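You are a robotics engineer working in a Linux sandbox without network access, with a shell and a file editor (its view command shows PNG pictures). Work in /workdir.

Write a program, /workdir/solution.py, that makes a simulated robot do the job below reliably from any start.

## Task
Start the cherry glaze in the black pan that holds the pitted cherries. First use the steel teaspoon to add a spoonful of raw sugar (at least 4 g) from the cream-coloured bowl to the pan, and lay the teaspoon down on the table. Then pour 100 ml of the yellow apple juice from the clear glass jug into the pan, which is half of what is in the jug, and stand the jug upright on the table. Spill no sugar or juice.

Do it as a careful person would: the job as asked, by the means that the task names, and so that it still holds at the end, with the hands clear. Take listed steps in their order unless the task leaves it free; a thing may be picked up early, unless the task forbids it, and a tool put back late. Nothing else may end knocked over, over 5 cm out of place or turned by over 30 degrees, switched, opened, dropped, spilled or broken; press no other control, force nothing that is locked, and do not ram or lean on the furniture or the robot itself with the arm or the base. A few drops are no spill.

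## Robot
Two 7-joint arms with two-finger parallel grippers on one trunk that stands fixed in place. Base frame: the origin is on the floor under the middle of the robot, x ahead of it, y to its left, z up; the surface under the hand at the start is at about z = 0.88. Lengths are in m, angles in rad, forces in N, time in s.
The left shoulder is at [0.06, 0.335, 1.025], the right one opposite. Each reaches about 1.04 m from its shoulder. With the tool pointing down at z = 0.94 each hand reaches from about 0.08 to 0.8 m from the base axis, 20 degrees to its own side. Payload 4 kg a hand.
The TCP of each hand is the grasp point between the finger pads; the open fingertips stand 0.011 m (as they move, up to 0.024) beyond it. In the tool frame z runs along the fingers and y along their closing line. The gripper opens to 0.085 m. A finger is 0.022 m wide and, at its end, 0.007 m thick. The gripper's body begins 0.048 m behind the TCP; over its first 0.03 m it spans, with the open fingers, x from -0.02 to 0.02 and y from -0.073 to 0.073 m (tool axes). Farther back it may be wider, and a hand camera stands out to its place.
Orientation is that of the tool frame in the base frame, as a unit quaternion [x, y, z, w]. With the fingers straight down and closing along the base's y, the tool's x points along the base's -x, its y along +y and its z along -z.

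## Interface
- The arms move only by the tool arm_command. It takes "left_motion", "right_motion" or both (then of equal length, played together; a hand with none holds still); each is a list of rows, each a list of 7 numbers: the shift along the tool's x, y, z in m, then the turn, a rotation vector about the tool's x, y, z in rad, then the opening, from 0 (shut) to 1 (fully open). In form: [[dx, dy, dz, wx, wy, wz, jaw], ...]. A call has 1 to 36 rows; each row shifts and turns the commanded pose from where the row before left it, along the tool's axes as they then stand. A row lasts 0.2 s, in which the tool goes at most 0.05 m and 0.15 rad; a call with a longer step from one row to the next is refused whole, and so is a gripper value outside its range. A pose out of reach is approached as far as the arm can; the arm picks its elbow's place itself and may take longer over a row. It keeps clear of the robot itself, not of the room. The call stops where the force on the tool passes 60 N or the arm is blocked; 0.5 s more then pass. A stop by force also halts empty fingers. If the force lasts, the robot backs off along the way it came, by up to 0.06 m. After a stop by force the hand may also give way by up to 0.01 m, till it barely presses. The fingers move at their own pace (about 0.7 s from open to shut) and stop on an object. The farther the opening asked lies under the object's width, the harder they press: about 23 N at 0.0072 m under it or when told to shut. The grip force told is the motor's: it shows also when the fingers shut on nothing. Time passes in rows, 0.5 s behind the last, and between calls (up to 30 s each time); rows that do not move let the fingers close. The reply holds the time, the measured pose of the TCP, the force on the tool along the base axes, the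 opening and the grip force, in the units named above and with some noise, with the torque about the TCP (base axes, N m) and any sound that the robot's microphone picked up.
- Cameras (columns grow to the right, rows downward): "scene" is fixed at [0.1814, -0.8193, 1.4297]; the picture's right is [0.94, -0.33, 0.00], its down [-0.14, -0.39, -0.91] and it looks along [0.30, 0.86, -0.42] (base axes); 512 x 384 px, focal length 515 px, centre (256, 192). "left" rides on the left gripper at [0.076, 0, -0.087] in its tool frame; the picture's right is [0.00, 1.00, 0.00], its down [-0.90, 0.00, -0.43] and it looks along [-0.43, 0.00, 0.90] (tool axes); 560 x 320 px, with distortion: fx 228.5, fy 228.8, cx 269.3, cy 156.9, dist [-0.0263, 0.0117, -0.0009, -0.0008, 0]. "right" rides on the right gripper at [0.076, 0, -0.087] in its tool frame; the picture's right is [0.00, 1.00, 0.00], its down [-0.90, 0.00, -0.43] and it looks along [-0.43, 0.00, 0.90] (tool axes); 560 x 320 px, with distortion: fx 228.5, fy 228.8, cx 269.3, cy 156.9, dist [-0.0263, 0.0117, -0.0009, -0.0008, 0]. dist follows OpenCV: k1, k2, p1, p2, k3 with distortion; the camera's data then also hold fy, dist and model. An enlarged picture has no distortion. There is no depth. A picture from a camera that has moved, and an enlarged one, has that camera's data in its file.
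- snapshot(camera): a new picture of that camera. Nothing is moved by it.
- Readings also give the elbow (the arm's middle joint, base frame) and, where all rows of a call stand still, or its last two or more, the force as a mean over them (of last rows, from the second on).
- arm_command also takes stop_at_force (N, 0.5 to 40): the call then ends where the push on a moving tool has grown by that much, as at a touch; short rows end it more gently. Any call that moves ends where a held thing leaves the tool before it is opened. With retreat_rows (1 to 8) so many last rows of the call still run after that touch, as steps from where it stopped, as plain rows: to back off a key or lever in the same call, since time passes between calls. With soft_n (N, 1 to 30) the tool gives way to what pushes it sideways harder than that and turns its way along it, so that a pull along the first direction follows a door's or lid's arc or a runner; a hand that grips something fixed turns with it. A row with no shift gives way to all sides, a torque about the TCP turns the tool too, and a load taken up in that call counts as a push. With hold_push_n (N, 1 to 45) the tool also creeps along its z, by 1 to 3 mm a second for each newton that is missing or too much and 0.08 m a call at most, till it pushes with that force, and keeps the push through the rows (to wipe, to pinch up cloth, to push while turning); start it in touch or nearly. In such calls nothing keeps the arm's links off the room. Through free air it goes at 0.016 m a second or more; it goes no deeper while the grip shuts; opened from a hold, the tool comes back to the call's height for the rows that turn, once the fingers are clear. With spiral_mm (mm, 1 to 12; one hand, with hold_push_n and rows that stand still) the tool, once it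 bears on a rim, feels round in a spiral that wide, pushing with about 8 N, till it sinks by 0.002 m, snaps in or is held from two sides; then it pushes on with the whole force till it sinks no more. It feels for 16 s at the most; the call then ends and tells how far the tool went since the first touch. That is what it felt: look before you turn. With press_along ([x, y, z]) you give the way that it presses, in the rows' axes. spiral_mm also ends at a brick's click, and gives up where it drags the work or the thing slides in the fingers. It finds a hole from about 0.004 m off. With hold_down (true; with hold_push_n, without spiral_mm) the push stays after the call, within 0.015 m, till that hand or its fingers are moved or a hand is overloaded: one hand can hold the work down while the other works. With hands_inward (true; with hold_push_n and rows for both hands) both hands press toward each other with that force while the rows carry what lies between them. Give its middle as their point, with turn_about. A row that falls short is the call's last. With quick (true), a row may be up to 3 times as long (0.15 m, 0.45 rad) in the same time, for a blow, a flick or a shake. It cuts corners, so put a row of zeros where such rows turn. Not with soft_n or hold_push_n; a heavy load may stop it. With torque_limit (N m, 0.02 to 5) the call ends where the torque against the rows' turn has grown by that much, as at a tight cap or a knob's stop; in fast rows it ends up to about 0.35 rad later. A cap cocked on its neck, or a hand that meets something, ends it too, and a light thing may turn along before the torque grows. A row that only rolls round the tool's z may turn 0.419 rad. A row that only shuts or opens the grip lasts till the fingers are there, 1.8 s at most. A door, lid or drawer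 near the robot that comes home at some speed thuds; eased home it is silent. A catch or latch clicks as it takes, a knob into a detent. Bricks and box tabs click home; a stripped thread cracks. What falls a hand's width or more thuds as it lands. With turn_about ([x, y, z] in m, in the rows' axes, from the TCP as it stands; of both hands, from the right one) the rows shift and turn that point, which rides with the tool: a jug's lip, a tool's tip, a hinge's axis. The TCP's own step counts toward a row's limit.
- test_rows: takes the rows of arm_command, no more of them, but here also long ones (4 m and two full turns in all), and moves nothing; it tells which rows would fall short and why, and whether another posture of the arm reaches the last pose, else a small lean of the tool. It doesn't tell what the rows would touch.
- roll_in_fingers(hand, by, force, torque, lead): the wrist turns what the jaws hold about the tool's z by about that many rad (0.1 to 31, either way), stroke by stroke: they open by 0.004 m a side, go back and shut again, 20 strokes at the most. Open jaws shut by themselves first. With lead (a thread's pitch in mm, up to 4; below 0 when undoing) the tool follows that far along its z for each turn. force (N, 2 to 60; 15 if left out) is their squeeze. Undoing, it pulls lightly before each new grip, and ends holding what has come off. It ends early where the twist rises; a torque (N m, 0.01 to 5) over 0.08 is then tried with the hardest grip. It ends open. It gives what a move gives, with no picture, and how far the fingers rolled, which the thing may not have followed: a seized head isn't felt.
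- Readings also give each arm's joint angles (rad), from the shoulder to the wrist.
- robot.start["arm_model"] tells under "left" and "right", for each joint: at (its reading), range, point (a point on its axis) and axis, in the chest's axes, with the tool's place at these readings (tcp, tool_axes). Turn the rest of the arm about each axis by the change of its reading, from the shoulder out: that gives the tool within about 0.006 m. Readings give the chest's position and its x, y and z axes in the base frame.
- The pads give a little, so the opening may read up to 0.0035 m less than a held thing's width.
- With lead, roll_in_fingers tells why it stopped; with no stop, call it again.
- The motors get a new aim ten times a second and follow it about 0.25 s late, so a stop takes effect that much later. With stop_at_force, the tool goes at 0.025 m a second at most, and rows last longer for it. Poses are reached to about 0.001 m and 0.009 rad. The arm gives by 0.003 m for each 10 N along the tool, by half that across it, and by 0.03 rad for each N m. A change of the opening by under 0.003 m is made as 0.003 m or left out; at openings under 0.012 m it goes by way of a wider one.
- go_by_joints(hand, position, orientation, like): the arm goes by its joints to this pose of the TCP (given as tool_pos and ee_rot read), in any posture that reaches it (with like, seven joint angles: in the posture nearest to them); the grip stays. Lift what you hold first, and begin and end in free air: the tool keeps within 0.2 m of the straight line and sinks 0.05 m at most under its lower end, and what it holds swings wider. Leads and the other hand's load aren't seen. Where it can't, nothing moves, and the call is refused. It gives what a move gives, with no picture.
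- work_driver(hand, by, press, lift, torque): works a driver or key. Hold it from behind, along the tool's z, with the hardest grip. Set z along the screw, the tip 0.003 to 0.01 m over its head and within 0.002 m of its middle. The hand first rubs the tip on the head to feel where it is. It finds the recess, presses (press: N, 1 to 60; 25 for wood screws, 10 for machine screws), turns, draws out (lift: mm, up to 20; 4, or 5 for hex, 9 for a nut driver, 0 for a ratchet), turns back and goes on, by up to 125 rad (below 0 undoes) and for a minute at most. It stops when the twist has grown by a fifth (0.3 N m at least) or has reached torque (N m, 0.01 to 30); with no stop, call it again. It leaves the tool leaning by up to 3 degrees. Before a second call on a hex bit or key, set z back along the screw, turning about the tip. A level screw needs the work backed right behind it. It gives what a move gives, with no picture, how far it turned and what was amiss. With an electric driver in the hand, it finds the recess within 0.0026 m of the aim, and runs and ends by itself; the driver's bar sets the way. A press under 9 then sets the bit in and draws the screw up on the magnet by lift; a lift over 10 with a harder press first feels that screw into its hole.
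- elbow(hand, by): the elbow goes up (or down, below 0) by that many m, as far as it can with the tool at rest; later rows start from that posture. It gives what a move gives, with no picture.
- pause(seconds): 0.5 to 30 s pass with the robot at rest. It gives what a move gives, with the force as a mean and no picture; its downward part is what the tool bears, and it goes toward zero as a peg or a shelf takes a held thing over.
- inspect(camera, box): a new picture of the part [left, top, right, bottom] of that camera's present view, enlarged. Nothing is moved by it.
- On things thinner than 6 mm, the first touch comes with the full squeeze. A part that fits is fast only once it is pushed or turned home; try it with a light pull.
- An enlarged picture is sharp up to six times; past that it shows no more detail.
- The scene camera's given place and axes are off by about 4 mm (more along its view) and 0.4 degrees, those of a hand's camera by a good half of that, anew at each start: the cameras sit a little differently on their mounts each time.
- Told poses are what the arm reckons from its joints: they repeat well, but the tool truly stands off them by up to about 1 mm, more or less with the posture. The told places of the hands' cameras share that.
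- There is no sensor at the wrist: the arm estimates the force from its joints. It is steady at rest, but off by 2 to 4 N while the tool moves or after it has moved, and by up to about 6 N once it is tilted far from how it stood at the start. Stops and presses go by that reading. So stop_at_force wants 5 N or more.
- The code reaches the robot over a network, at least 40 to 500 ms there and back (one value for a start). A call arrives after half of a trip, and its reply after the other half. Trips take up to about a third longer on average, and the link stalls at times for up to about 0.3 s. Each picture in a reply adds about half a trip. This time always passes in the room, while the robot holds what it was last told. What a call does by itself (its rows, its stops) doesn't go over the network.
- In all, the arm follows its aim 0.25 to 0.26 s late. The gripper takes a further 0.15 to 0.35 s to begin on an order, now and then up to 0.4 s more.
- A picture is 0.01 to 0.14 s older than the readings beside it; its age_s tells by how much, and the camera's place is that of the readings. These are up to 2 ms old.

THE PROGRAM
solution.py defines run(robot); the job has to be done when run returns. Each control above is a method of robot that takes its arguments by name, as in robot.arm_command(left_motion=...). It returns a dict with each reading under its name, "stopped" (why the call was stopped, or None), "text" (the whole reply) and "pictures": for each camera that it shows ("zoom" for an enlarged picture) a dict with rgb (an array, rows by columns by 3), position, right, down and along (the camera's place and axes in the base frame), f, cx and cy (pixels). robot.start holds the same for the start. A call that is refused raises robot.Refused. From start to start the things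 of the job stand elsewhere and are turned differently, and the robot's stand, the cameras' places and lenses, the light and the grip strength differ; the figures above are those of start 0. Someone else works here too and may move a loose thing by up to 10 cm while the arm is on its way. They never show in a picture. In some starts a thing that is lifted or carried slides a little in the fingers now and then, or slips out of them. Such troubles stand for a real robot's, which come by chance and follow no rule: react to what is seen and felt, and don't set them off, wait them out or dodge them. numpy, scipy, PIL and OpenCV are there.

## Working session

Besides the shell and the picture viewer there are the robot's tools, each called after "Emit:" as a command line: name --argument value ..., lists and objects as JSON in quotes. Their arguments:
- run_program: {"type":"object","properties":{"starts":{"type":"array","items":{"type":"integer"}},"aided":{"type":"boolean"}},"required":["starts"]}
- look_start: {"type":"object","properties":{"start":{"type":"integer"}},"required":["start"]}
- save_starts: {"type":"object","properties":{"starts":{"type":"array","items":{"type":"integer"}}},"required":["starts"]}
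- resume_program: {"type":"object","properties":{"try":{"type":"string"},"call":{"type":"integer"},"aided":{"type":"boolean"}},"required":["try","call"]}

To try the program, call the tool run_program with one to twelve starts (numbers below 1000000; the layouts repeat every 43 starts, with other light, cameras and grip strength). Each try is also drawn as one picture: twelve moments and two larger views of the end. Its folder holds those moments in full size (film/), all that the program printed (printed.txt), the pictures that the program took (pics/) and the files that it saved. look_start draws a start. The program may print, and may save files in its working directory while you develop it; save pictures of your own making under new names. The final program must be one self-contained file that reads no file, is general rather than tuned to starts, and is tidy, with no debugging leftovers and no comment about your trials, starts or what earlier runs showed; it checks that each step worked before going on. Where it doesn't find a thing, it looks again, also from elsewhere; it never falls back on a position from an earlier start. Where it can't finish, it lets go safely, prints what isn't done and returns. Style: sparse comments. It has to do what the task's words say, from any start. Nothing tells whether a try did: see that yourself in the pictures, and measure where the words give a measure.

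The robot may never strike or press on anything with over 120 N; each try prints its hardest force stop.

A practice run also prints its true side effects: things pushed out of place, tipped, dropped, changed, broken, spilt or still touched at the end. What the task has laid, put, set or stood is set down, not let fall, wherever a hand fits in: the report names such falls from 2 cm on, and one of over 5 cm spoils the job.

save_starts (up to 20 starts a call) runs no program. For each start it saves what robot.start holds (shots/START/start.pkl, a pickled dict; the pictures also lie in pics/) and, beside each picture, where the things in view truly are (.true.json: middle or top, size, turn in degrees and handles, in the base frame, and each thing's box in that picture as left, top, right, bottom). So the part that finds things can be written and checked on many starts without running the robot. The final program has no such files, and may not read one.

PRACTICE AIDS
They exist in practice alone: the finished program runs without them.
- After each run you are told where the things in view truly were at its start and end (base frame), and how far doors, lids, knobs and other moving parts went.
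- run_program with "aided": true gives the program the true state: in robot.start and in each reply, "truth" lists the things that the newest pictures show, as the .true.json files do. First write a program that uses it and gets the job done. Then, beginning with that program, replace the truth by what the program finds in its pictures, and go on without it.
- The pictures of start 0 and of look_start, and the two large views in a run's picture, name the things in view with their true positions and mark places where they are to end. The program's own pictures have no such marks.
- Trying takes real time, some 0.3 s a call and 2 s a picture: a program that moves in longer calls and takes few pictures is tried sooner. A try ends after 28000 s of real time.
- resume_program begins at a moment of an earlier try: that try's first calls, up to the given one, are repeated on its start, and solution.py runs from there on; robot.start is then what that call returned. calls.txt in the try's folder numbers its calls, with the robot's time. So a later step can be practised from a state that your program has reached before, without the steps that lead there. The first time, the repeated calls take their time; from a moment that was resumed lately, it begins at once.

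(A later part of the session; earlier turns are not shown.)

View /workdir/v/a.png

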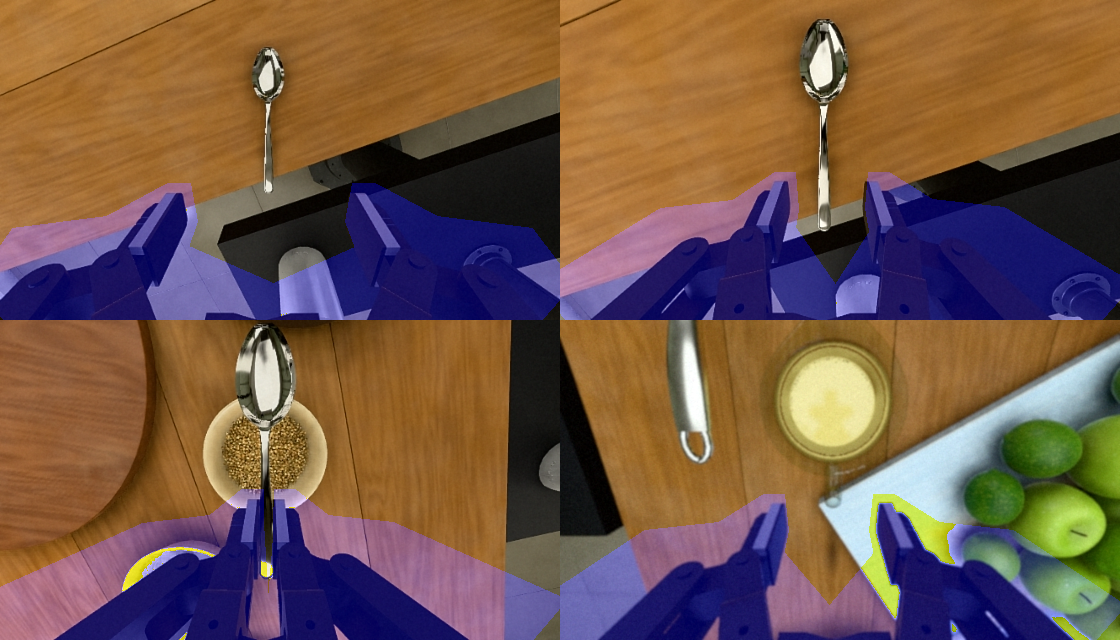

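```bash
cd /workdir; ls; ls dev; cat dev/p0_head.py
```

```text
__pycache__
dev
pics
runs
shots
solution.py
start0
v
data.py
e1.py
e10.py
e11.py
e12.py
e13.py
e2.py
e3.py
e4.py
e5.py
e6.py
e7.py
e8.py
e9.py
kin.py
lib0.py
mk.py
mont.py
p0_head.py
reach2.py
rect.py
show.py
side.py
summ.py
tile.py
top.py
var1.txt
vol.py
zz.sh
"""Cherry glaze: a teaspoon of sugar into the pan, then 100 ml of apple juice from the jug."""
import cv2
import numpy as np
from scipy.optimize import least_squares, minimize
from scipy.spatial.transform import Rotation

TABLE = 0.88
UP = np.array([0.0, 0.0, 1.0])
rad = np.radians

# Shapes of the things (m), each from its own foot on the table.
PAN_R, PAN_H, PAN_REACH = 0.1025, 0.055, 0.295
BOWL_R, BOWL_H = 0.054, 0.049
SPOON = np.array([  # along (towards the head), half width, height
    [-0.070, 0.0025, 0.003], [-0.066, 0.0045, 0.0025], [-0.055, 0.0045, 0.002], [-0.040, 0.0042, 0.0035],
    [-0.020, 0.0035, 0.007], [0.000, 0.0026, 0.011], [0.016, 0.0021, 0.013], [0.022, 0.0030, 0.012],
    [0.026, 0.0080, 0.011], [0.032, 0.0125, 0.010], [0.042, 0.0145, 0.010], [0.052, 0.0135, 0.010],
    [0.062, 0.0095, 0.010], [0.068, 0.0045, 0.010], [0.070, 0.0010, 0.010]])
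JUG_R, JUG_H = 0.042, 0.135
JUICE_R, JUICE_TOP = 0.0385, 0.049


def rx(a):
    return Rotation.from_rotvec([a, 0, 0]).as_matrix()


def ry(a):
    return Rotation.from_rotvec([0, a, 0]).as_matrix()


def rz(a):
    return Rotation.from_rotvec([0, 0, a]).as_matrix()


def heading(a):
    return np.stack([np.cos(a), np.sin(a), np.zeros_like(a)], -1)


def wrap(a):
    return (a + np.pi) % (2 * np.pi) - np.pi


def on_table(xy, height=0.0):
    return np.array([xy[0], xy[1], TABLE + height])


def ramp(x, low, high):
    return np.clip((x - low) / (high - low), 0, 1)


# ---------------------------------------------------------------- pictures

def wood_colour(rgb):
    """Log colour of the table top, the reference for this camera's cast and brightness."""
    log = np.log(rgb.reshape(-1, 3) + 4.0)
    g, b = log[:, 1] - log[:, 0], log[:, 2] - log[:, 0]
    wood = (g < -0.15) & (g > -0.8) & (b < g - 0.3) & (log[:, 0] > 3.9)
    return np.median(log[wood], 0) if wood.mean() > 0.02 else np.log([170.0, 115.0, 58.0])


class View:
    """A picture with its camera. Colours are logs relative to the wood: green/red, blue/red, lightness."""

    def __init__(self, picture, wood, hand=None):
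        self.cam = picture
        self.eye = np.array(picture["position"], float)
        self.axes = np.array([picture["right"], picture["down"], picture["along"]], float)
        log = np.log(cv2.GaussianBlur(picture["rgb"].astype(np.float32), (0, 0), 0.6) + 4) - np.float32(wood)
        self.green, self.blue, self.light = log[..., 1] - log[..., 0], log[..., 2] - log[..., 0], log[..., 1].copy()
        self.clear = np.ones(log.shape[:2], np.float32)
        if hand is not None:
            self.hide_fingers(*hand)

    def hide_fingers(self, p, R, gap):
        tip = 0.012 + 0.013 * np.sqrt(max(0.0, 1 - (gap / 0.085) ** 2))
        cuts = [(0.0125, gap / 2 - 0.001, gap / 2 + 0.011, tip), (0.016, gap / 2 - 0.001, gap / 2 + 0.022, tip - 0.03),
                (0.021, gap / 2 - 0.002, gap / 2 + 0.044, tip - 0.042), (0.022, 0.0, 0.075, -0.05)]
        for side in (-1, 1):
            for pair in zip(cuts, cuts[1:]):
                corners = [[x, side * y, z] for w, a, b, z in pair for x in (-w, w) for y in (a, b)]
                hull = cv2.convexHull(self.project(p + np.array(corners) @ R.T).clip(-5000, 5000).astype(np.int32))
                cv2.fillConvexPoly(self.clear, hull, 0.0)

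    def project(self, points):
        q = (np.asarray(points) - self.eye) @ self.axes.T
        depth = np.maximum(q[..., 2], 1e-3)
        x, y = q[..., 0] / depth, q[..., 1] / depth
        if self.cam.get("dist") is not None:
            k1, k2, p1, p2, k3 = self.cam["dist"]
            r = np.minimum(x * x + y * y, 3.0)
            g = 1 + r * (k1 + r * (k2 + r * k3))
            x, y = x * g + 2 * p1 * x * y + p2 * (r + 2 * x * x), y * g + p1 * (r + 2 * y * y) + 2 * p2 * x * y
        f = self.cam["f"]
        return np.stack([self.cam["cx"] + f * x, self.cam["cy"] + self.cam.get("fy", f) * y], -1)

    def sample(self, image, points):
        """Values of an image at an (n, m, 3) array of points, and where these are in sight."""
        uv = (self.project(points).clip(-1e4, 1e4) - 0.5).astype(np.float32)
        values = cv2.remap(image.astype(np.float32, copy=False), uv, None, cv2.INTER_LINEAR)
        return values, cv2.remap(self.clear, uv, None, cv2.INTER_LINEAR) > 0.99
```

```bash
cd /workdir; cat dev/lib0.py; cat dev/e12.py
```

```text
import numpy as np, cv2, pickle
from scipy.spatial.transform import Rotation as Rot
np.set_printoptions(precision=4, suppress=True, linewidth=160)
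DOWN = np.diag([-1.0, 1.0, -1.0])
def rx(a): return Rot.from_rotvec([a,0,0]).as_matrix()
def ry(a): return Rot.from_rotvec([0,a,0]).as_matrix()
def rz(a): return Rot.from_rotvec([0,0,a]).as_matrix()
D=np.radians
class Bot:
    def __init__(s, robot):
        s.r=robot; s.last=robot.start; s.truth=robot.start.get('truth'); s.n=0
        s.jaw={h:(1.0 if robot.start[h+'_opening']>0.08 else 0.0) for h in ('left','right')}
    def take(s, rep):
        if 'left_tool_pos' in rep: s.last=rep
        if rep.get('truth'): s.truth=rep['truth']
        return rep
    def pose(s,h): return np.array(s.last[h+'_tool_pos']), Rot.from_quat(s.last[h+'_ee_rot']).as_matrix()
    def rows(s,h,way,jaw=None,step=0.04,turn=0.12):
        p,R=s.pose(h); out=[]
        if jaw is not None: s.jaw[h]=jaw
        for q,Q in way:
            q=np.array(q,float); w=Rot.from_matrix(R.T@Q).as_rotvec()
            n=max(1,int(np.ceil(max(np.linalg.norm(q-p)/step,np.linalg.norm(w)/turn))))
            d=(q-p)/n; dR=Rot.from_rotvec(w/n).as_matrix()
            for i in range(n):
                out.append([*map(float,R.T@d),*map(float,w/n),s.jaw[h]]); R=R@dR
            p=q
        return out
    def play(s,h,rows,**kw):
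        for i in range(0,len(rows),36):
            rep=s.take(s.r.arm_command(**{h+'_motion':rows[i:i+36]},**kw))
            if rep['stopped']: print('stopped',rep['stopped']); break
        return rep
    def go(s,h,p,R,jaw=None,step=0.04,turn=0.12,**kw):
        rep=s.play(h,s.rows(h,[(p,R)],jaw,step,turn),**kw)
        a,A=s.pose(h)
        e=np.degrees(Rot.from_matrix(A@R.T).as_rotvec())
        if np.linalg.norm(a-p)>0.003 or np.linalg.norm(e)>1.5:
            print(h,'go',np.array(p),'err',a-p,e,'F',rep[h+'_ft_force'],'open',rep[h+'_opening'],'t',rep['time_s'],rep[h+'_joint angles'],[l for l in rep['text'].splitlines() if not l.startswith(('left_','right_','chest','time'))])
        return rep
    def save(s,name,rep):
        pickle.dump(rep,open(name+'.pkl','wb'))
def thing(truth,name):
    if isinstance(truth,dict):
        truth=truth.get('things',truth)
    for t in truth:
        if t['name']==name: return t
def project(c,P):
    P=np.atleast_2d(P)-c['position']; x=P@c['right']/(P@c['along']); y=P@c['down']/(P@c['along'])
    if 'dist' in c:
        k1,k2,p1,p2,k3=c['dist']; r=x*x+y*y; g=1+k1*r+k2*r*r+k3*r**3
        x,y=x*g+2*p1*x*y+p2*(r+2*x*x),y*g+p1*(r+2*y*y)+2*p2*x*y
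    return np.stack([c['cx']+c['f']*x,c['cy']+c.get('fy',c['f'])*y],-1)
def box_of(c,P,r):
    P=np.array(P); u=project(c,P)[0]; s=c['f']*r/((P-c['position'])@c['along'])
    H,W=c['rgb'].shape[:2]
    return [int(max(0,u[0]-s)),int(max(0,u[1]-s)),int(min(W,u[0]+s)),int(min(H,u[1]+s))]
CAM=np.array([0.076,0,-0.087]); LOOK=np.array([-0.43,0,0.903])
def view_pose(target,R,dist):
    return np.array(target)-R@(CAM+LOOK*dist)
Z0=0.88; FL=np.diag([1.,-1,-1])
LIP=np.array([0.051,0,0.134]); TIP=np.array([0.070,0,0.0095]); EDGE=np.array([0.058,-0.011,0.010])
LEAN=D(10); GU=-0.024
def run(robot):
    key=min(KEYS,key=lambda s:np.linalg.norm(np.array(KEYS[s])-robot.start['pictures']['scene']['position']))
    mode,off,psi,rate=VAR[key]; log=[]
    def say(*a): print(*a,file=open('log.txt','a'))
    b=Bot(robot); known={}
    def note(T):
        for t in T or []: known[t['name']]=t
    note(b.truth)
    def look(name,cam,target=None,r=None,**extra):
        rep=robot.snapshot(camera=cam); note(rep.get('truth'))
        d=dict(cam=rep['pictures'][cam],known=dict(known),truth=rep['truth'],seen=[t['name'] for t in rep['truth']],state={k:v for k,v in b.last.items() if k.startswith(('left','right','time'))},**extra)
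        if target is not None:
            try: rep=robot.inspect(camera=cam,box=box_of(d['cam'],target,r)); d['zoom']=rep['pictures']['zoom']; d['ztruth']=rep['truth']
            except robot.Refused as e: say('refused',e)
        pickle.dump(d,open(name+'.pkl','wb')); return d
    def panc():
        t=known['black pan']; a=D(t['yaw']); return np.array([t['centre'][0]-0.095*np.cos(a),t['centre'][1]-0.095*np.sin(a),Z0])
    def bowlc(): return np.array([*known['cream sugar bowl']['centre'][:2],Z0])
    def pol(T):
        C=np.array([t['centre'][:2] for t in T or [] if t['name']=='pitted cherry']).reshape(-1,2)-panc()[:2]
        return ' '.join('%d/%d'%p for p in sorted((int(np.degrees(np.arctan2(y,x))),int(1000*np.hypot(x,y))) for x,y in C))
    hd=lambda Q:(np.arctan2(Q[0,1],-Q[1,1])-D(147))%(2*np.pi)
    def swing(h,p,R,jaw=None,**kw):
        p0,R0=b.pose(h); a0=b.head; a1=hd(R); n=int(abs(a1-a0)/D(60))+1
        way=[(p0+(np.array(p)-p0)*k/n, rz((a1-a0)*(k/n-1))@(R if k==n else rz(a1+D(147))@FL)) for k in range(1,n+1)]
        b.head=a1
        b.play(h,b.rows(h,way,jaw,turn=0.14)); return b.go(h,p,R,**kw)
    b.head=D(33)
    b.go('right',[0.33,-0.48,1.20],rz(D(-45))@DOWN); look('r_park','right')
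    h='left'
    b.go(h,[0.40,0.28,1.17],DOWN); look('l_survey',h)
    def grasp():
        sp=known['teaspoon']; S=np.array([*sp['centre'][:2],Z0]); y=(sp['yaw']-147)%360; RS=rz(D(147+np.clip(y,4,356))); Rg=RS@ry(-LEAN)@FL
        return S,RS,S+RS@[GU,0,0.011*np.sin(LEAN)]-Rg[:,2]*0.0235,Rg
    for k in range(4):
        S,RS,pg,Rg=grasp()
        swing(h,pg+[0,0,0.10],Rg,jaw=1.0); look('l_spoon_hi%d'%k,h,S,0.09)
        if np.linalg.norm(grasp()[0]-S)>0.003: print('SPOON MOVED at hi',grasp()[0]-S); continue
        b.go(h,pg+[0,0,0.03],Rg,jaw=0.5); look('l_spoon_lo%d'%k,h)
        if np.linalg.norm(grasp()[0]-S)>0.003: print('SPOON MOVED at lo',grasp()[0]-S); b.go(h,pg+[0,0,0.10],Rg); continue
        break
    b.go(h,pg+[0,0,0.005],Rg,jaw=0.3); robot.pause(seconds=0.5)
    b.take(robot.arm_command(left_motion=b.rows(h,[(pg+[0,0,-0.005],Rg)],step=0.0006),stop_at_force=6))
    p,R=b.pose(h); say('touch',p-pg)
    b.go(h,p+[0,0,0.0008],Rg)
    b.jaw[h]=0; rep=b.play(h,[[0,0,0,0,0,0,0]]*3); say('grip',rep['left_opening'],rep['left_gripper_force'],rep['left_ft_force'])
    p,R=b.pose(h); pg=p; Rts=R.T@RS; pts=R.T@(S-p)
    def held(n,*a):
        d=look(n,h,*a,held=(pts,Rts)); p,R=b.pose(h); s=known['teaspoon']
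        e=R@Rts; ex=p+R@(pts+Rts@[0,0,0.007]); o=(e.T@(np.array(s['centre'])-ex)*1000).round(1)
        (print if np.abs(o).max()>3 else say)(n,'t',b.last['time_s'],'seen' if 'teaspoon' in d['seen'] else 'UNSEEN','spoon off',o,'tilt',s['tilt'],round(np.degrees(np.arccos(min(1,e[2,2])))),'open',b.last['left_opening'])
    b.go(h,p+[0,0,0.10],Rg,step=0.02); held('l_held')
    def tool_for(tip,yaw,pitch,roll=0,pt=TIP):
        Rs=rz(D(yaw))@ry(D(pitch))@rx(D(roll)); o=np.array(tip)-Rs@pt; Rt=Rs@Rts.T
        return o-Rt@pts,Rt
    sy=-105; d=np.array([np.cos(D(sy)),np.sin(D(sy)),0])
    def bp(x,z,pit): return tool_for(bowlc()+d*x+[0,0,z],sy,pit)
    B=bowlc(); swing(h,*bp(0.075,0.13,0)); held('l_bowl_hi')
    if np.linalg.norm(bowlc()-B)>0.003: print('BOWL MOVED',bowlc()-B)
    b.go(h,*bp(0.036,0.085,0)); B=bowlc(); held('l_bowl_mid')
    b.play(h,b.rows(h,[bp(-0.015,0.08,35)])); b.go(h,*bp(-0.022,0.048,55),step=0.02); held('l_bowl_lo')
    if np.linalg.norm(bowlc()-B)>0.003: print('BOWL MOVED',bowlc()-B); b.go(h,*bp(-0.015,0.09,35)); b.go(h,*bp(-0.022,0.048,55),step=0.02)
    B=bowlc()
    b.play(h,b.rows(h,[bp(-0.018,0.013,55),bp(0.006,0.010,38),bp(0.026,0.014,26),bp(0.034,0.028,14),bp(0.034,0.055,0),bp(0.034,0.085,0)],step=0.004,turn=0.05)); held('l_full'); say('bowl pushed',bowlc()-B)
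    P=panc()
    b.go(h,*tool_for(P+d*0.03+[0,0,0.09],sy,0),step=0.01); held('l_pan')
    if np.linalg.norm(panc()-P)>0.003: print('PAN MOVED',panc()-P); P=panc(); b.go(h,*tool_for(P+d*0.03+[0,0,0.09],sy,0),step=0.01)
    if mode=='B':
        W=[(0.055,0.02,0.075,-95,3,8),(0.072,0.02,0.068,-90,8,16),(0.084,0.015,0.065,-90,10,22),(0.086,0.0,0.063,-90,18,35),(0.084,-0.015,0.063,-90,28,48),(0.080,-0.017,0.063,-92,42,62)]
        b.play(h,b.rows(h,[tool_for(P+w[:3],*w[3:],pt=EDGE) for w in W],step=0.005,turn=0.04)); held('l_dump')
        b.play(h,b.rows(h,[tool_for(P+[0.05,-0.02,0.085],-100,20,30,EDGE)],step=0.03))
    else:
        b.play(h,b.rows(h,[tool_for(P+d*0.02+[0,0,0.055],-115,20),tool_for(P+[0,0,0.045],-130,45),tool_for(P+[0,0,0.045],-150,72)],step=0.01,turn=0.08)); held('l_dump')
        b.play(h,b.rows(h,[tool_for(P+[0,0,0.07],-130,40)],step=0.03))
    b.go(h,*tool_for(P+[0.0,-0.05,0.12],sy,0)); held('l_empty',P+[0.02,0,0.01],0.115)
    swing(h,pg+[0,0,0.10],Rg); held('l_back')
    b.go(h,pg+[0,0,0.004],Rg,step=0.02); robot.pause(seconds=0.5)
    b.take(robot.arm_command(left_motion=b.rows(h,[(pg+[0,0,-0.005],Rg)],step=0.0006),stop_at_force=6)); p,R=b.pose(h); say('lay touch',p-pg)
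    b.jaw[h]=0.3; b.play(h,[[0,0,0,0,0,0,0.3]]*3)
    b.go(h,pg+[0,0,0.10],Rg,step=0.02); b.jaw[h]=1; b.play(h,[[0,0,0,0,0,0,1]]); look('l_laid',h)
    swing(h,[0.47,0.40,1.16],rx(D(-30))@DOWN); look('l_watch',h,P+[0,0,0.04],0.16)
    h='right'
    al=D(65); tip=(-0.0495,0.088)
    Rjt=np.array([[np.sin(al),0,np.cos(al)],[0,-1,0],[np.cos(al),0,-np.sin(al)]])
    pjt=np.array([tip[0],0,tip[1]])-Rjt[:,2]*0.024
    def tool(o,R): return o+R@pjt,R@Rjt
    def bylip(l,psi,th):
        R=rz(D(psi))@ry(D(th)); return tool(np.array(l)-R@LIP,R)
    def jug():
        j=known['glass juice jug']; RJ=rz(D(j['yaw']+180)); return np.array([*j['centre'][:2],Z0])+RJ@[0.014,0,0],RJ
    b.go(h,[0.48,-0.34,1.16],rz(D(-60))@ry(D(5))@DOWN); look('r_survey',h,jug()[0]+[0,0,0.06],0.12)
    for k in range(4):
        J,RJ=jug(); pg,Rg=tool(J,RJ)
        b.go(h,pg-Rg[:,2]*0.12,Rg,jaw=0.8,step=0.03,turn=0.08); look('r_jug_hi%d'%k,h,J+[0,0,0.1],0.1)
        if np.linalg.norm(jug()[0]-J)>0.003: print('JUG MOVED at hi',jug()[0]-J); continue
        b.go(h,pg-Rg[:,2]*0.06,Rg,jaw=0.6,turn=0.08); look('r_jug_lo%d'%k,h)
        if np.linalg.norm(jug()[0]-J)>0.003: print('JUG MOVED at lo',jug()[0]-J); b.go(h,pg-Rg[:,2]*0.12,Rg); continue
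        break
    b.go(h,pg,Rg,step=0.01)
    b.jaw[h]=0; rep=b.play(h,[[0,0,0,0,0,0,0]]*3); say('closed',rep[h+'_opening'],rep[h+'_gripper_force'])
    def obs(n,side=True):
        p,R=b.pose(h); Rj=R@Rjt.T; o=p-Rj@pjt
        if side: look('l_'+n,'left',o+Rj@[0,0,0.05],0.09,jug=(o,Rj))
        look('r_'+n,h,o+Rj@[0,0,0.04],0.065,jug=(o,Rj)); j=known['glass juice jug']
        e=(Rj.T@(np.array(j['centre'])-o-Rj@[-0.014,0,0.068])*1000).round(1)
        (print if np.abs(e).max()>3.5 else say)(n,'t',b.last['time_s'],'jug off',e,'tilt',j['tilt'],round(np.degrees(np.arccos(min(1,Rj[2,2]))),1),'yaw',j['yaw'],b.last['right_opening'])
    def short(rows,n=9):
        for i in range(0,len(rows),n):
            try: b.play(h,rows[i:i+n])
            except robot.Refused as e: print('REFUSED',e); b.take(robot.pause(seconds=0.5))
    def wait(t):
        for _ in range(int(t/2)):
            try: b.take(robot.pause(seconds=2))
            except robot.Refused as e: print('REFUSED',e)
    def panview(n):
        d=look(n,'left',P+[0.01,0,0.02],0.16); say(n,b.last['time_s'],pol(d.get('ztruth')))
    obs('gripped',False)
    b.go(h,*tool(J+[0,0,0.05],RJ),step=0.008); robot.pause(seconds=1); obs('lev0')
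    def at(f,th,z):
        l=P+[0,0,z]; l[:2]+=(1-f)*np.array([0.09,-0.15])+f*np.array(off); return bylip(l,100+(psi-100)*f,th)
    b.play(h,b.rows(h,[at(0,0,0.195),at(0.35,20,0.19),at(0.7,40,0.16)],step=0.012,turn=0.06)); obs('t40',False); look('l_t40','left',P+[0,0,0.04],0.16)
    if np.linalg.norm(panc()-P)>0.003: print('PAN MOVED',panc()-P); P=panc()
    b.play(h,b.rows(h,[at(1,55,0.132),at(1,62,0.115)],step=0.008,turn=0.05)); b.go(h,*at(1,62,0.115)); obs('t62',False)
    if not DRY:
        last=77.5
        short(b.rows(h,[at(1,66,0.108)],turn=0.025)+[],9)
        short(b.rows(h,[at(1,74,0.092)],turn=rate)); obs('p74',False); look('l_p74','left',P+[0,0,0.06],0.14)
        short(b.rows(h,[at(1,last,0.083)],turn=rate)); obs('p78',False); wait(2); obs('pour',False); look('l_pour','left',P+[0,0,0.06],0.14)
        short(b.rows(h,[at(1,66,0.108),at(1,55,0.132)],step=0.012,turn=0.06))
    short(b.rows(h,[at(0.7,40,0.16),at(0.35,20,0.19),at(0,0,0.195),tool(J+[0,0,0.05],RJ)],step=0.025,turn=0.1)); wait(2); obs('lev1'); panview('l_pan1')
    b.go(h,*tool(J+[0,0,0.004],RJ),step=0.012)
    b.take(robot.arm_command(right_motion=b.rows(h,[tool(J+[0,0,-0.006],RJ)],step=0.0012),stop_at_force=6)); say('set',b.pose(h)[0]-pg)
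    b.jaw[h]=0.6; b.play(h,[[0,0,0,0,0,0,0.6]]*2)
    rl=b.rows('left',[(P+[0.075,0.05,0.17],DOWN)],step=0.05); rr=b.rows(h,[(pg-Rg[:,2]*0.12,Rg)],step=0.03)
    b.play(h,rr); look('r_end',h,J+[0,0,0.1],0.1); b.play('left',rl); d=look('l_end','left',P+[0.03,0,0.01],0.12); print(key,VAR[key],b.last['time_s'],pol(d.get('ztruth')))
```

```bash
cd /workdir; cat dev/e13.py; cat dev/data.py; cat dev/rect.py; cat dev/show.py; cat dev/mk.py; cat dev/side.py; nproc; free -g
```

```text
Z0=0.88; LIP=np.array([0.051,0,0.134])
def run(robot):
    def say(*a): print(*a,file=open('log.txt','a'))
    b=Bot(robot); known={}; h='right'
    def note(T):
        for t in T or []: known[t['name']]=t
    note(b.truth)
    def look(name,cam,target=None,r=None,**extra):
        rep=robot.snapshot(camera=cam); note(rep.get('truth'))
        d=dict(cam=rep['pictures'][cam],known=dict(known),truth=rep['truth'],state={k:v for k,v in b.last.items() if k.startswith(('left','right','time'))},**extra)
        if target is not None:
            try: d['zoom']=robot.inspect(camera=cam,box=box_of(d['cam'],target,r))['pictures']['zoom']
            except robot.Refused as e: say('refused',e)
        pickle.dump(d,open(name+'.pkl','wb')); return d
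    def panc():
        t=known['black pan']; a=D(t['yaw']); return np.array([t['centre'][0]-0.095*np.cos(a),t['centre'][1]-0.095*np.sin(a),Z0])
    key=min(KEYS,key=lambda s:np.linalg.norm(np.array(KEYS[s])-robot.start['pictures']['scene']['position']))
    al,tip=VAR[key]; print(VAR[key]); al=D(al)
    Rjt=np.array([[np.sin(al),0,np.cos(al)],[0,-1,0],[np.cos(al),0,-np.sin(al)]])
    pjt=np.array([tip[0],0,tip[1]])-Rjt[:,2]*0.024
    def tool(o,R): return o+R@pjt,R@Rjt
    def jug():
        j=known['glass juice jug']; RJ=rz(D(j['yaw']+180)); return np.array([*j['centre'][:2],Z0])+RJ@[0.014,0,0],RJ
    def obs(n):
        p,R=b.pose(h); Rj=R@Rjt.T; o=p-Rj@pjt
        look('r_'+n,h,jug=(o,Rj)); j=known['glass juice jug']
        e=(Rj.T@(np.array(j['centre'])-o-Rj@[-0.014,0,0.068])*1000).round(0); dt=j['tilt']-np.degrees(np.arccos(min(1,Rj[2,2])))
        say(n,'t',b.last['time_s'],'off',e,'dtilt %.0f'%dt,b.last['right_opening'],b.last['right_ft_force'])
        res.append('%s:%d,%d,%d'%(n[1:],e[0],e[2],round(dt)) if np.abs(e).max()>3.5 or abs(dt)>2 else '.')
        return np.abs(e).max()<20 and (abs(dt)<6 or n[1:] not in ('lift','low')) and b.last['right_opening']>0.005
    P=panc(); res=[]
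    def at(l,psi,th):
        R=rz(D(psi))@ry(D(th)); return tool(P+l-R@LIP,R)
    b.go('left',[0.42,0.40,1.16],DOWN)
    b.go(h,[0.48,-0.34,1.16],rz(D(-60))@ry(D(5))@DOWN); look('r_survey',h)
    for c in range(3):
        res.append('|')
        for k in range(4):
            J,RJ=jug(); pg,Rg=tool(J,RJ)
            b.go(h,pg-Rg[:,2]*0.065,Rg,jaw=0.6,step=0.03,turn=0.08); look('r_%djug_lo%d'%(c,k),h,J+[0,0,0.1],0.1)
            if np.linalg.norm(jug()[0]-J)<0.003: break
            res.append('MOVED')
        b.go(h,pg,Rg,step=0.012)
        b.jaw[h]=0; rep=b.play(h,[[0,0,0,0,0,0,0]]*2); obs('%dgrip'%c)
        b.go(h,*tool(J+[0,0,0.015],RJ),step=0.005); ok=obs('%dlift'%c)
        way=[at([0.075,-0.10,0.152],105,0),at([0.03,-0.05,0.16],125,30),at([-0.03,-0.025,0.145],145,48),at([-0.05,-0.02,0.125],150,58)]
        steps=[('low',way[:1]),('t30',way[1:2]),('t48',way[2:3]),('t58',way[3:]),('w',[at([-0.05,-0.02,0.14],150,45),at([-0.05,-0.02,0.125],150,58)]),('b30',way[2:0:-1]),('b0',[way[0],tool(J+[0,0,0.015],RJ)])]
        for n,w in steps:
            if not ok: break
            rep=b.play(h,b.rows(h,w,step=0.012,turn=0.02 if n=='w' else 0.06)); ok=obs('%d%s'%(c,n))
            if not ok and n!='low': print(*res,'DROP'); return
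        if ok or b.last['right_opening']>0.005:
            p,R=b.pose(h); b.take(robot.arm_command(right_motion=b.rows(h,[(p-[0,0,0.02],R)],step=0.0012),stop_at_force=6))
        b.jaw[h]=0.6; b.play(h,[[0,0,0,0,0,0,0.6]]*2); p,R=b.pose(h); b.go(h,p-R[:,2]*0.065,R,step=0.02); look('r_%dend'%c,h)
    print(*res)
import pickle,json,glob,numpy as np
def truth_of(s,cam='left'):
    T=json.load(open(f'shots/{s}/pics/000_{cam}.true.json')); T=T['things'] if isinstance(T,dict) else T
    return {t['name']:t for t in T}
def places(K):
    o={}
    if 'black pan' in K: t=K['black pan']; a=np.radians(t['yaw']); o['pan']=np.array(t['centre'][:2])-0.095*np.array([np.cos(a),np.sin(a)]); o['pan_yaw']=a
    if 'cream sugar bowl' in K: o['bowl']=np.array(K['cream sugar bowl']['centre'][:2])
    if 'teaspoon' in K: o['spoon']=np.array(K['teaspoon']['centre'][:2]); o['spoon_yaw']=np.radians(K['teaspoon']['yaw'])
    if 'glass juice jug' in K: t=K['glass juice jug']; a=np.radians(t['yaw']+180); o['jug']=np.array(t['centre'][:2])+0.014*np.array([np.cos(a),np.sin(a)]); o['jug_yaw']=a
    return o
def start(s): return pickle.load(open(f'shots/{s}/start.pkl','rb'))
exec(open('dev/lib0.py').read())
def rect(c,O,U,V,ur,vr,res=0.0002,grid=0.01):
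    us=np.arange(ur[0],ur[1],res); vs=np.arange(vr[1],vr[0],-res)
    uu,vv=np.meshgrid(us,vs)
    P=np.array(O)+uu.reshape(-1,1)*np.array(U)+vv.reshape(-1,1)*np.array(V)
    m=project(c,P).reshape(*uu.shape,2).astype(np.float32)-0.5
    im=cv2.remap(c['rgb'][:,:,::-1],m[...,0],m[...,1],cv2.INTER_CUBIC)
    if grid:
        o=im.copy()
        for u in np.arange(np.ceil(ur[0]/grid)*grid,ur[1],grid):
            x=int(round((u-ur[0])/res)); cv2.line(o,(x,0),(x,im.shape[0]),(255,255,0),1); cv2.putText(im,'%d'%round(u*1000),(x+1,10),0,0.35,(255,255,255),1)
        for v in np.arange(np.ceil(vr[0]/grid)*grid,vr[1],grid):
            y=int(round((vr[1]-v)/res)); cv2.line(o,(0,y),(im.shape[1],y),(255,255,0),1); cv2.putText(im,'%d'%round(v*1000),(0,y-1),0,0.35,(255,255,255),1)
        im=cv2.addWeighted(im,0.8,o,0.2,0)
    return im
def load(f,cam='zoom'):
    return pickle.load(open(f,'rb'))['pictures'][cam]
def loadpng(f):
    import json
    c={k:(np.array(v) if isinstance(v,list) else v) for k,v in json.load(open(f[:-4]+'.json')).items()}
    c['rgb']=cv2.imread(f)[:,:,::-1].copy(); return c
import sys,pickle,cv2,numpy as np
# show.py out cols run:name[:z] ...
out=sys.argv[1]; cols=int(sys.argv[2]); ims=[]
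for a in sys.argv[3:]:
    f,*z=a.split(':'); d=pickle.load(open(f+'.pkl','rb')); im=d['zoom' if z else 'cam']['rgb'][:,:,::-1]
    c=np.zeros((320,560,3),np.uint8); c[:min(320,im.shape[0]),:im.shape[1]]=im[:320,:560]
    cv2.putText(c,f[5:],(4,14),0,0.5,(0,255,255),1); ims.append(c)
while len(ims)%cols: ims.append(ims[0]*0)
cv2.imwrite(out,np.vstack([np.hstack(ims[i:i+cols]) for i in range(0,len(ims),cols)]))
import sys,pickle
V=eval(sys.argv[3])
K={s:[round(float(x),3) for x in pickle.load(open(f'shots/{s}/start.pkl','rb'))['pictures']['scene']['position']] for s in V}
open('solution.py','w').write(open('dev/lib0.py').read()+open(sys.argv[1]).read()+f'\nDRY={sys.argv[2]}\nKEYS={K}\nVAR={V}\n'); print(list(V))
import sys
exec(open('dev/rect.py').read())
def side(c,o,Rj,show=None):
    v=o-c['position']; v[2]=0; v/=np.linalg.norm(v); U=np.cross(v,[0,0,1])
    a=np.linspace(-1.0,1.0,121); z=np.arange(0.075,-0.012,-0.0002)
    Pn=o+0.0385*(np.sin(a)[None,:,None]*U-np.cos(a)[None,:,None]*v)+z[:,None,None]*Rj[:,2]
    m=project(c,Pn.reshape(-1,3)).reshape(len(z),len(a),2).astype(np.float32)-0.5
    im=cv2.remap(c['rgb'],m[...,0],m[...,1],cv2.INTER_CUBIC)
    if show is not None:
        s=cv2.resize(im[:,:,::-1],None,fx=1.5,fy=2,interpolation=cv2.INTER_LINEAR).copy()
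        for k in range(-10,75,5):
            y=int((0.075-k/1000)/0.0001); cv2.line(s,(0,y),(14 if k%10 else 30,y),(255,0,0),1)
            if k%10==0: cv2.putText(s,str(k),(32,y+4),0,0.4,(255,0,0),1)
        show.append(s)
    p=np.median(im[:,30:91].astype(float),1)
    return z,p
if __name__=='__main__':
    S=[]
    for f in sys.argv[1:]:
        d=pickle.load(open('runs/'+f+'.pkl','rb')); o,Rj=d['jug']; side(d['zoom'],o,Rj,S); cv2.putText(S[-1],f[4:].replace('start','').replace('/l_',' '),(60,14),0,0.45,(0,0,255),1)
    cv2.imwrite('v/a.png',np.hstack(S))
2
               total        used        free      shared  buff/cache   available
Mem:               3           0           3           0           0           3
Swap:              0           0           0
```

```bash
cd /workdir; ls runs/021_start0 runs/020_start9; python3 dev/show.py v/a.png 3 runs/021_start0/{l_survey,l_spoon_hi0,l_spoon_lo0,l_held,l_bowl_hi,l_bowl_mid,l_bowl_lo,l_full,l_pan,l_dump,l_empty,l_back}
```

```text
runs/020_start9:
calls.txt
film
film.png
l_back.pkl
l_bowl_hi.pkl
l_bowl_lo.pkl
l_bowl_mid.pkl
l_dump.pkl
l_empty.pkl
l_end.pkl
l_full.pkl
l_held.pkl
l_laid.pkl
l_lev0.pkl
l_lev1.pkl
l_pan.pkl
l_pan1.pkl
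l_spoon_hi0.pkl
l_spoon_lo0.pkl
l_survey.pkl
l_t40.pkl
l_watch.pkl
log.txt
pics
printed.txt
r_end.pkl
r_gripped.pkl
r_jug_hi0.pkl
r_jug_lo0.pkl
r_lev0.pkl
r_lev1.pkl
r_park.pkl
r_survey.pkl
r_t40.pkl
r_t62.pkl
solution.py

runs/021_start0:
calls.txt
film
film.png
l_back.pkl
l_bowl_hi.pkl
l_bowl_lo.pkl
l_bowl_mid.pkl
l_dump.pkl
l_empty.pkl
l_end.pkl
l_full.pkl
l_held.pkl
l_laid.pkl
l_lev0.pkl
l_lev1.pkl
l_p74.pkl
l_pan.pkl
l_pan1.pkl
l_pour.pkl
l_spoon_hi0.pkl
l_spoon_lo0.pkl
l_survey.pkl
l_t40.pkl
l_watch.pkl
log.txt
pics
printed.txt
r_end.pkl
r_gripped.pkl
r_jug_hi0.pkl
r_jug_lo0.pkl
r_lev0.pkl
r_lev1.pkl
r_p74.pkl
r_p78.pkl
r_park.pkl
r_pour.pkl
r_survey.pkl
r_t40.pkl
r_t62.pkl
solution.py
```

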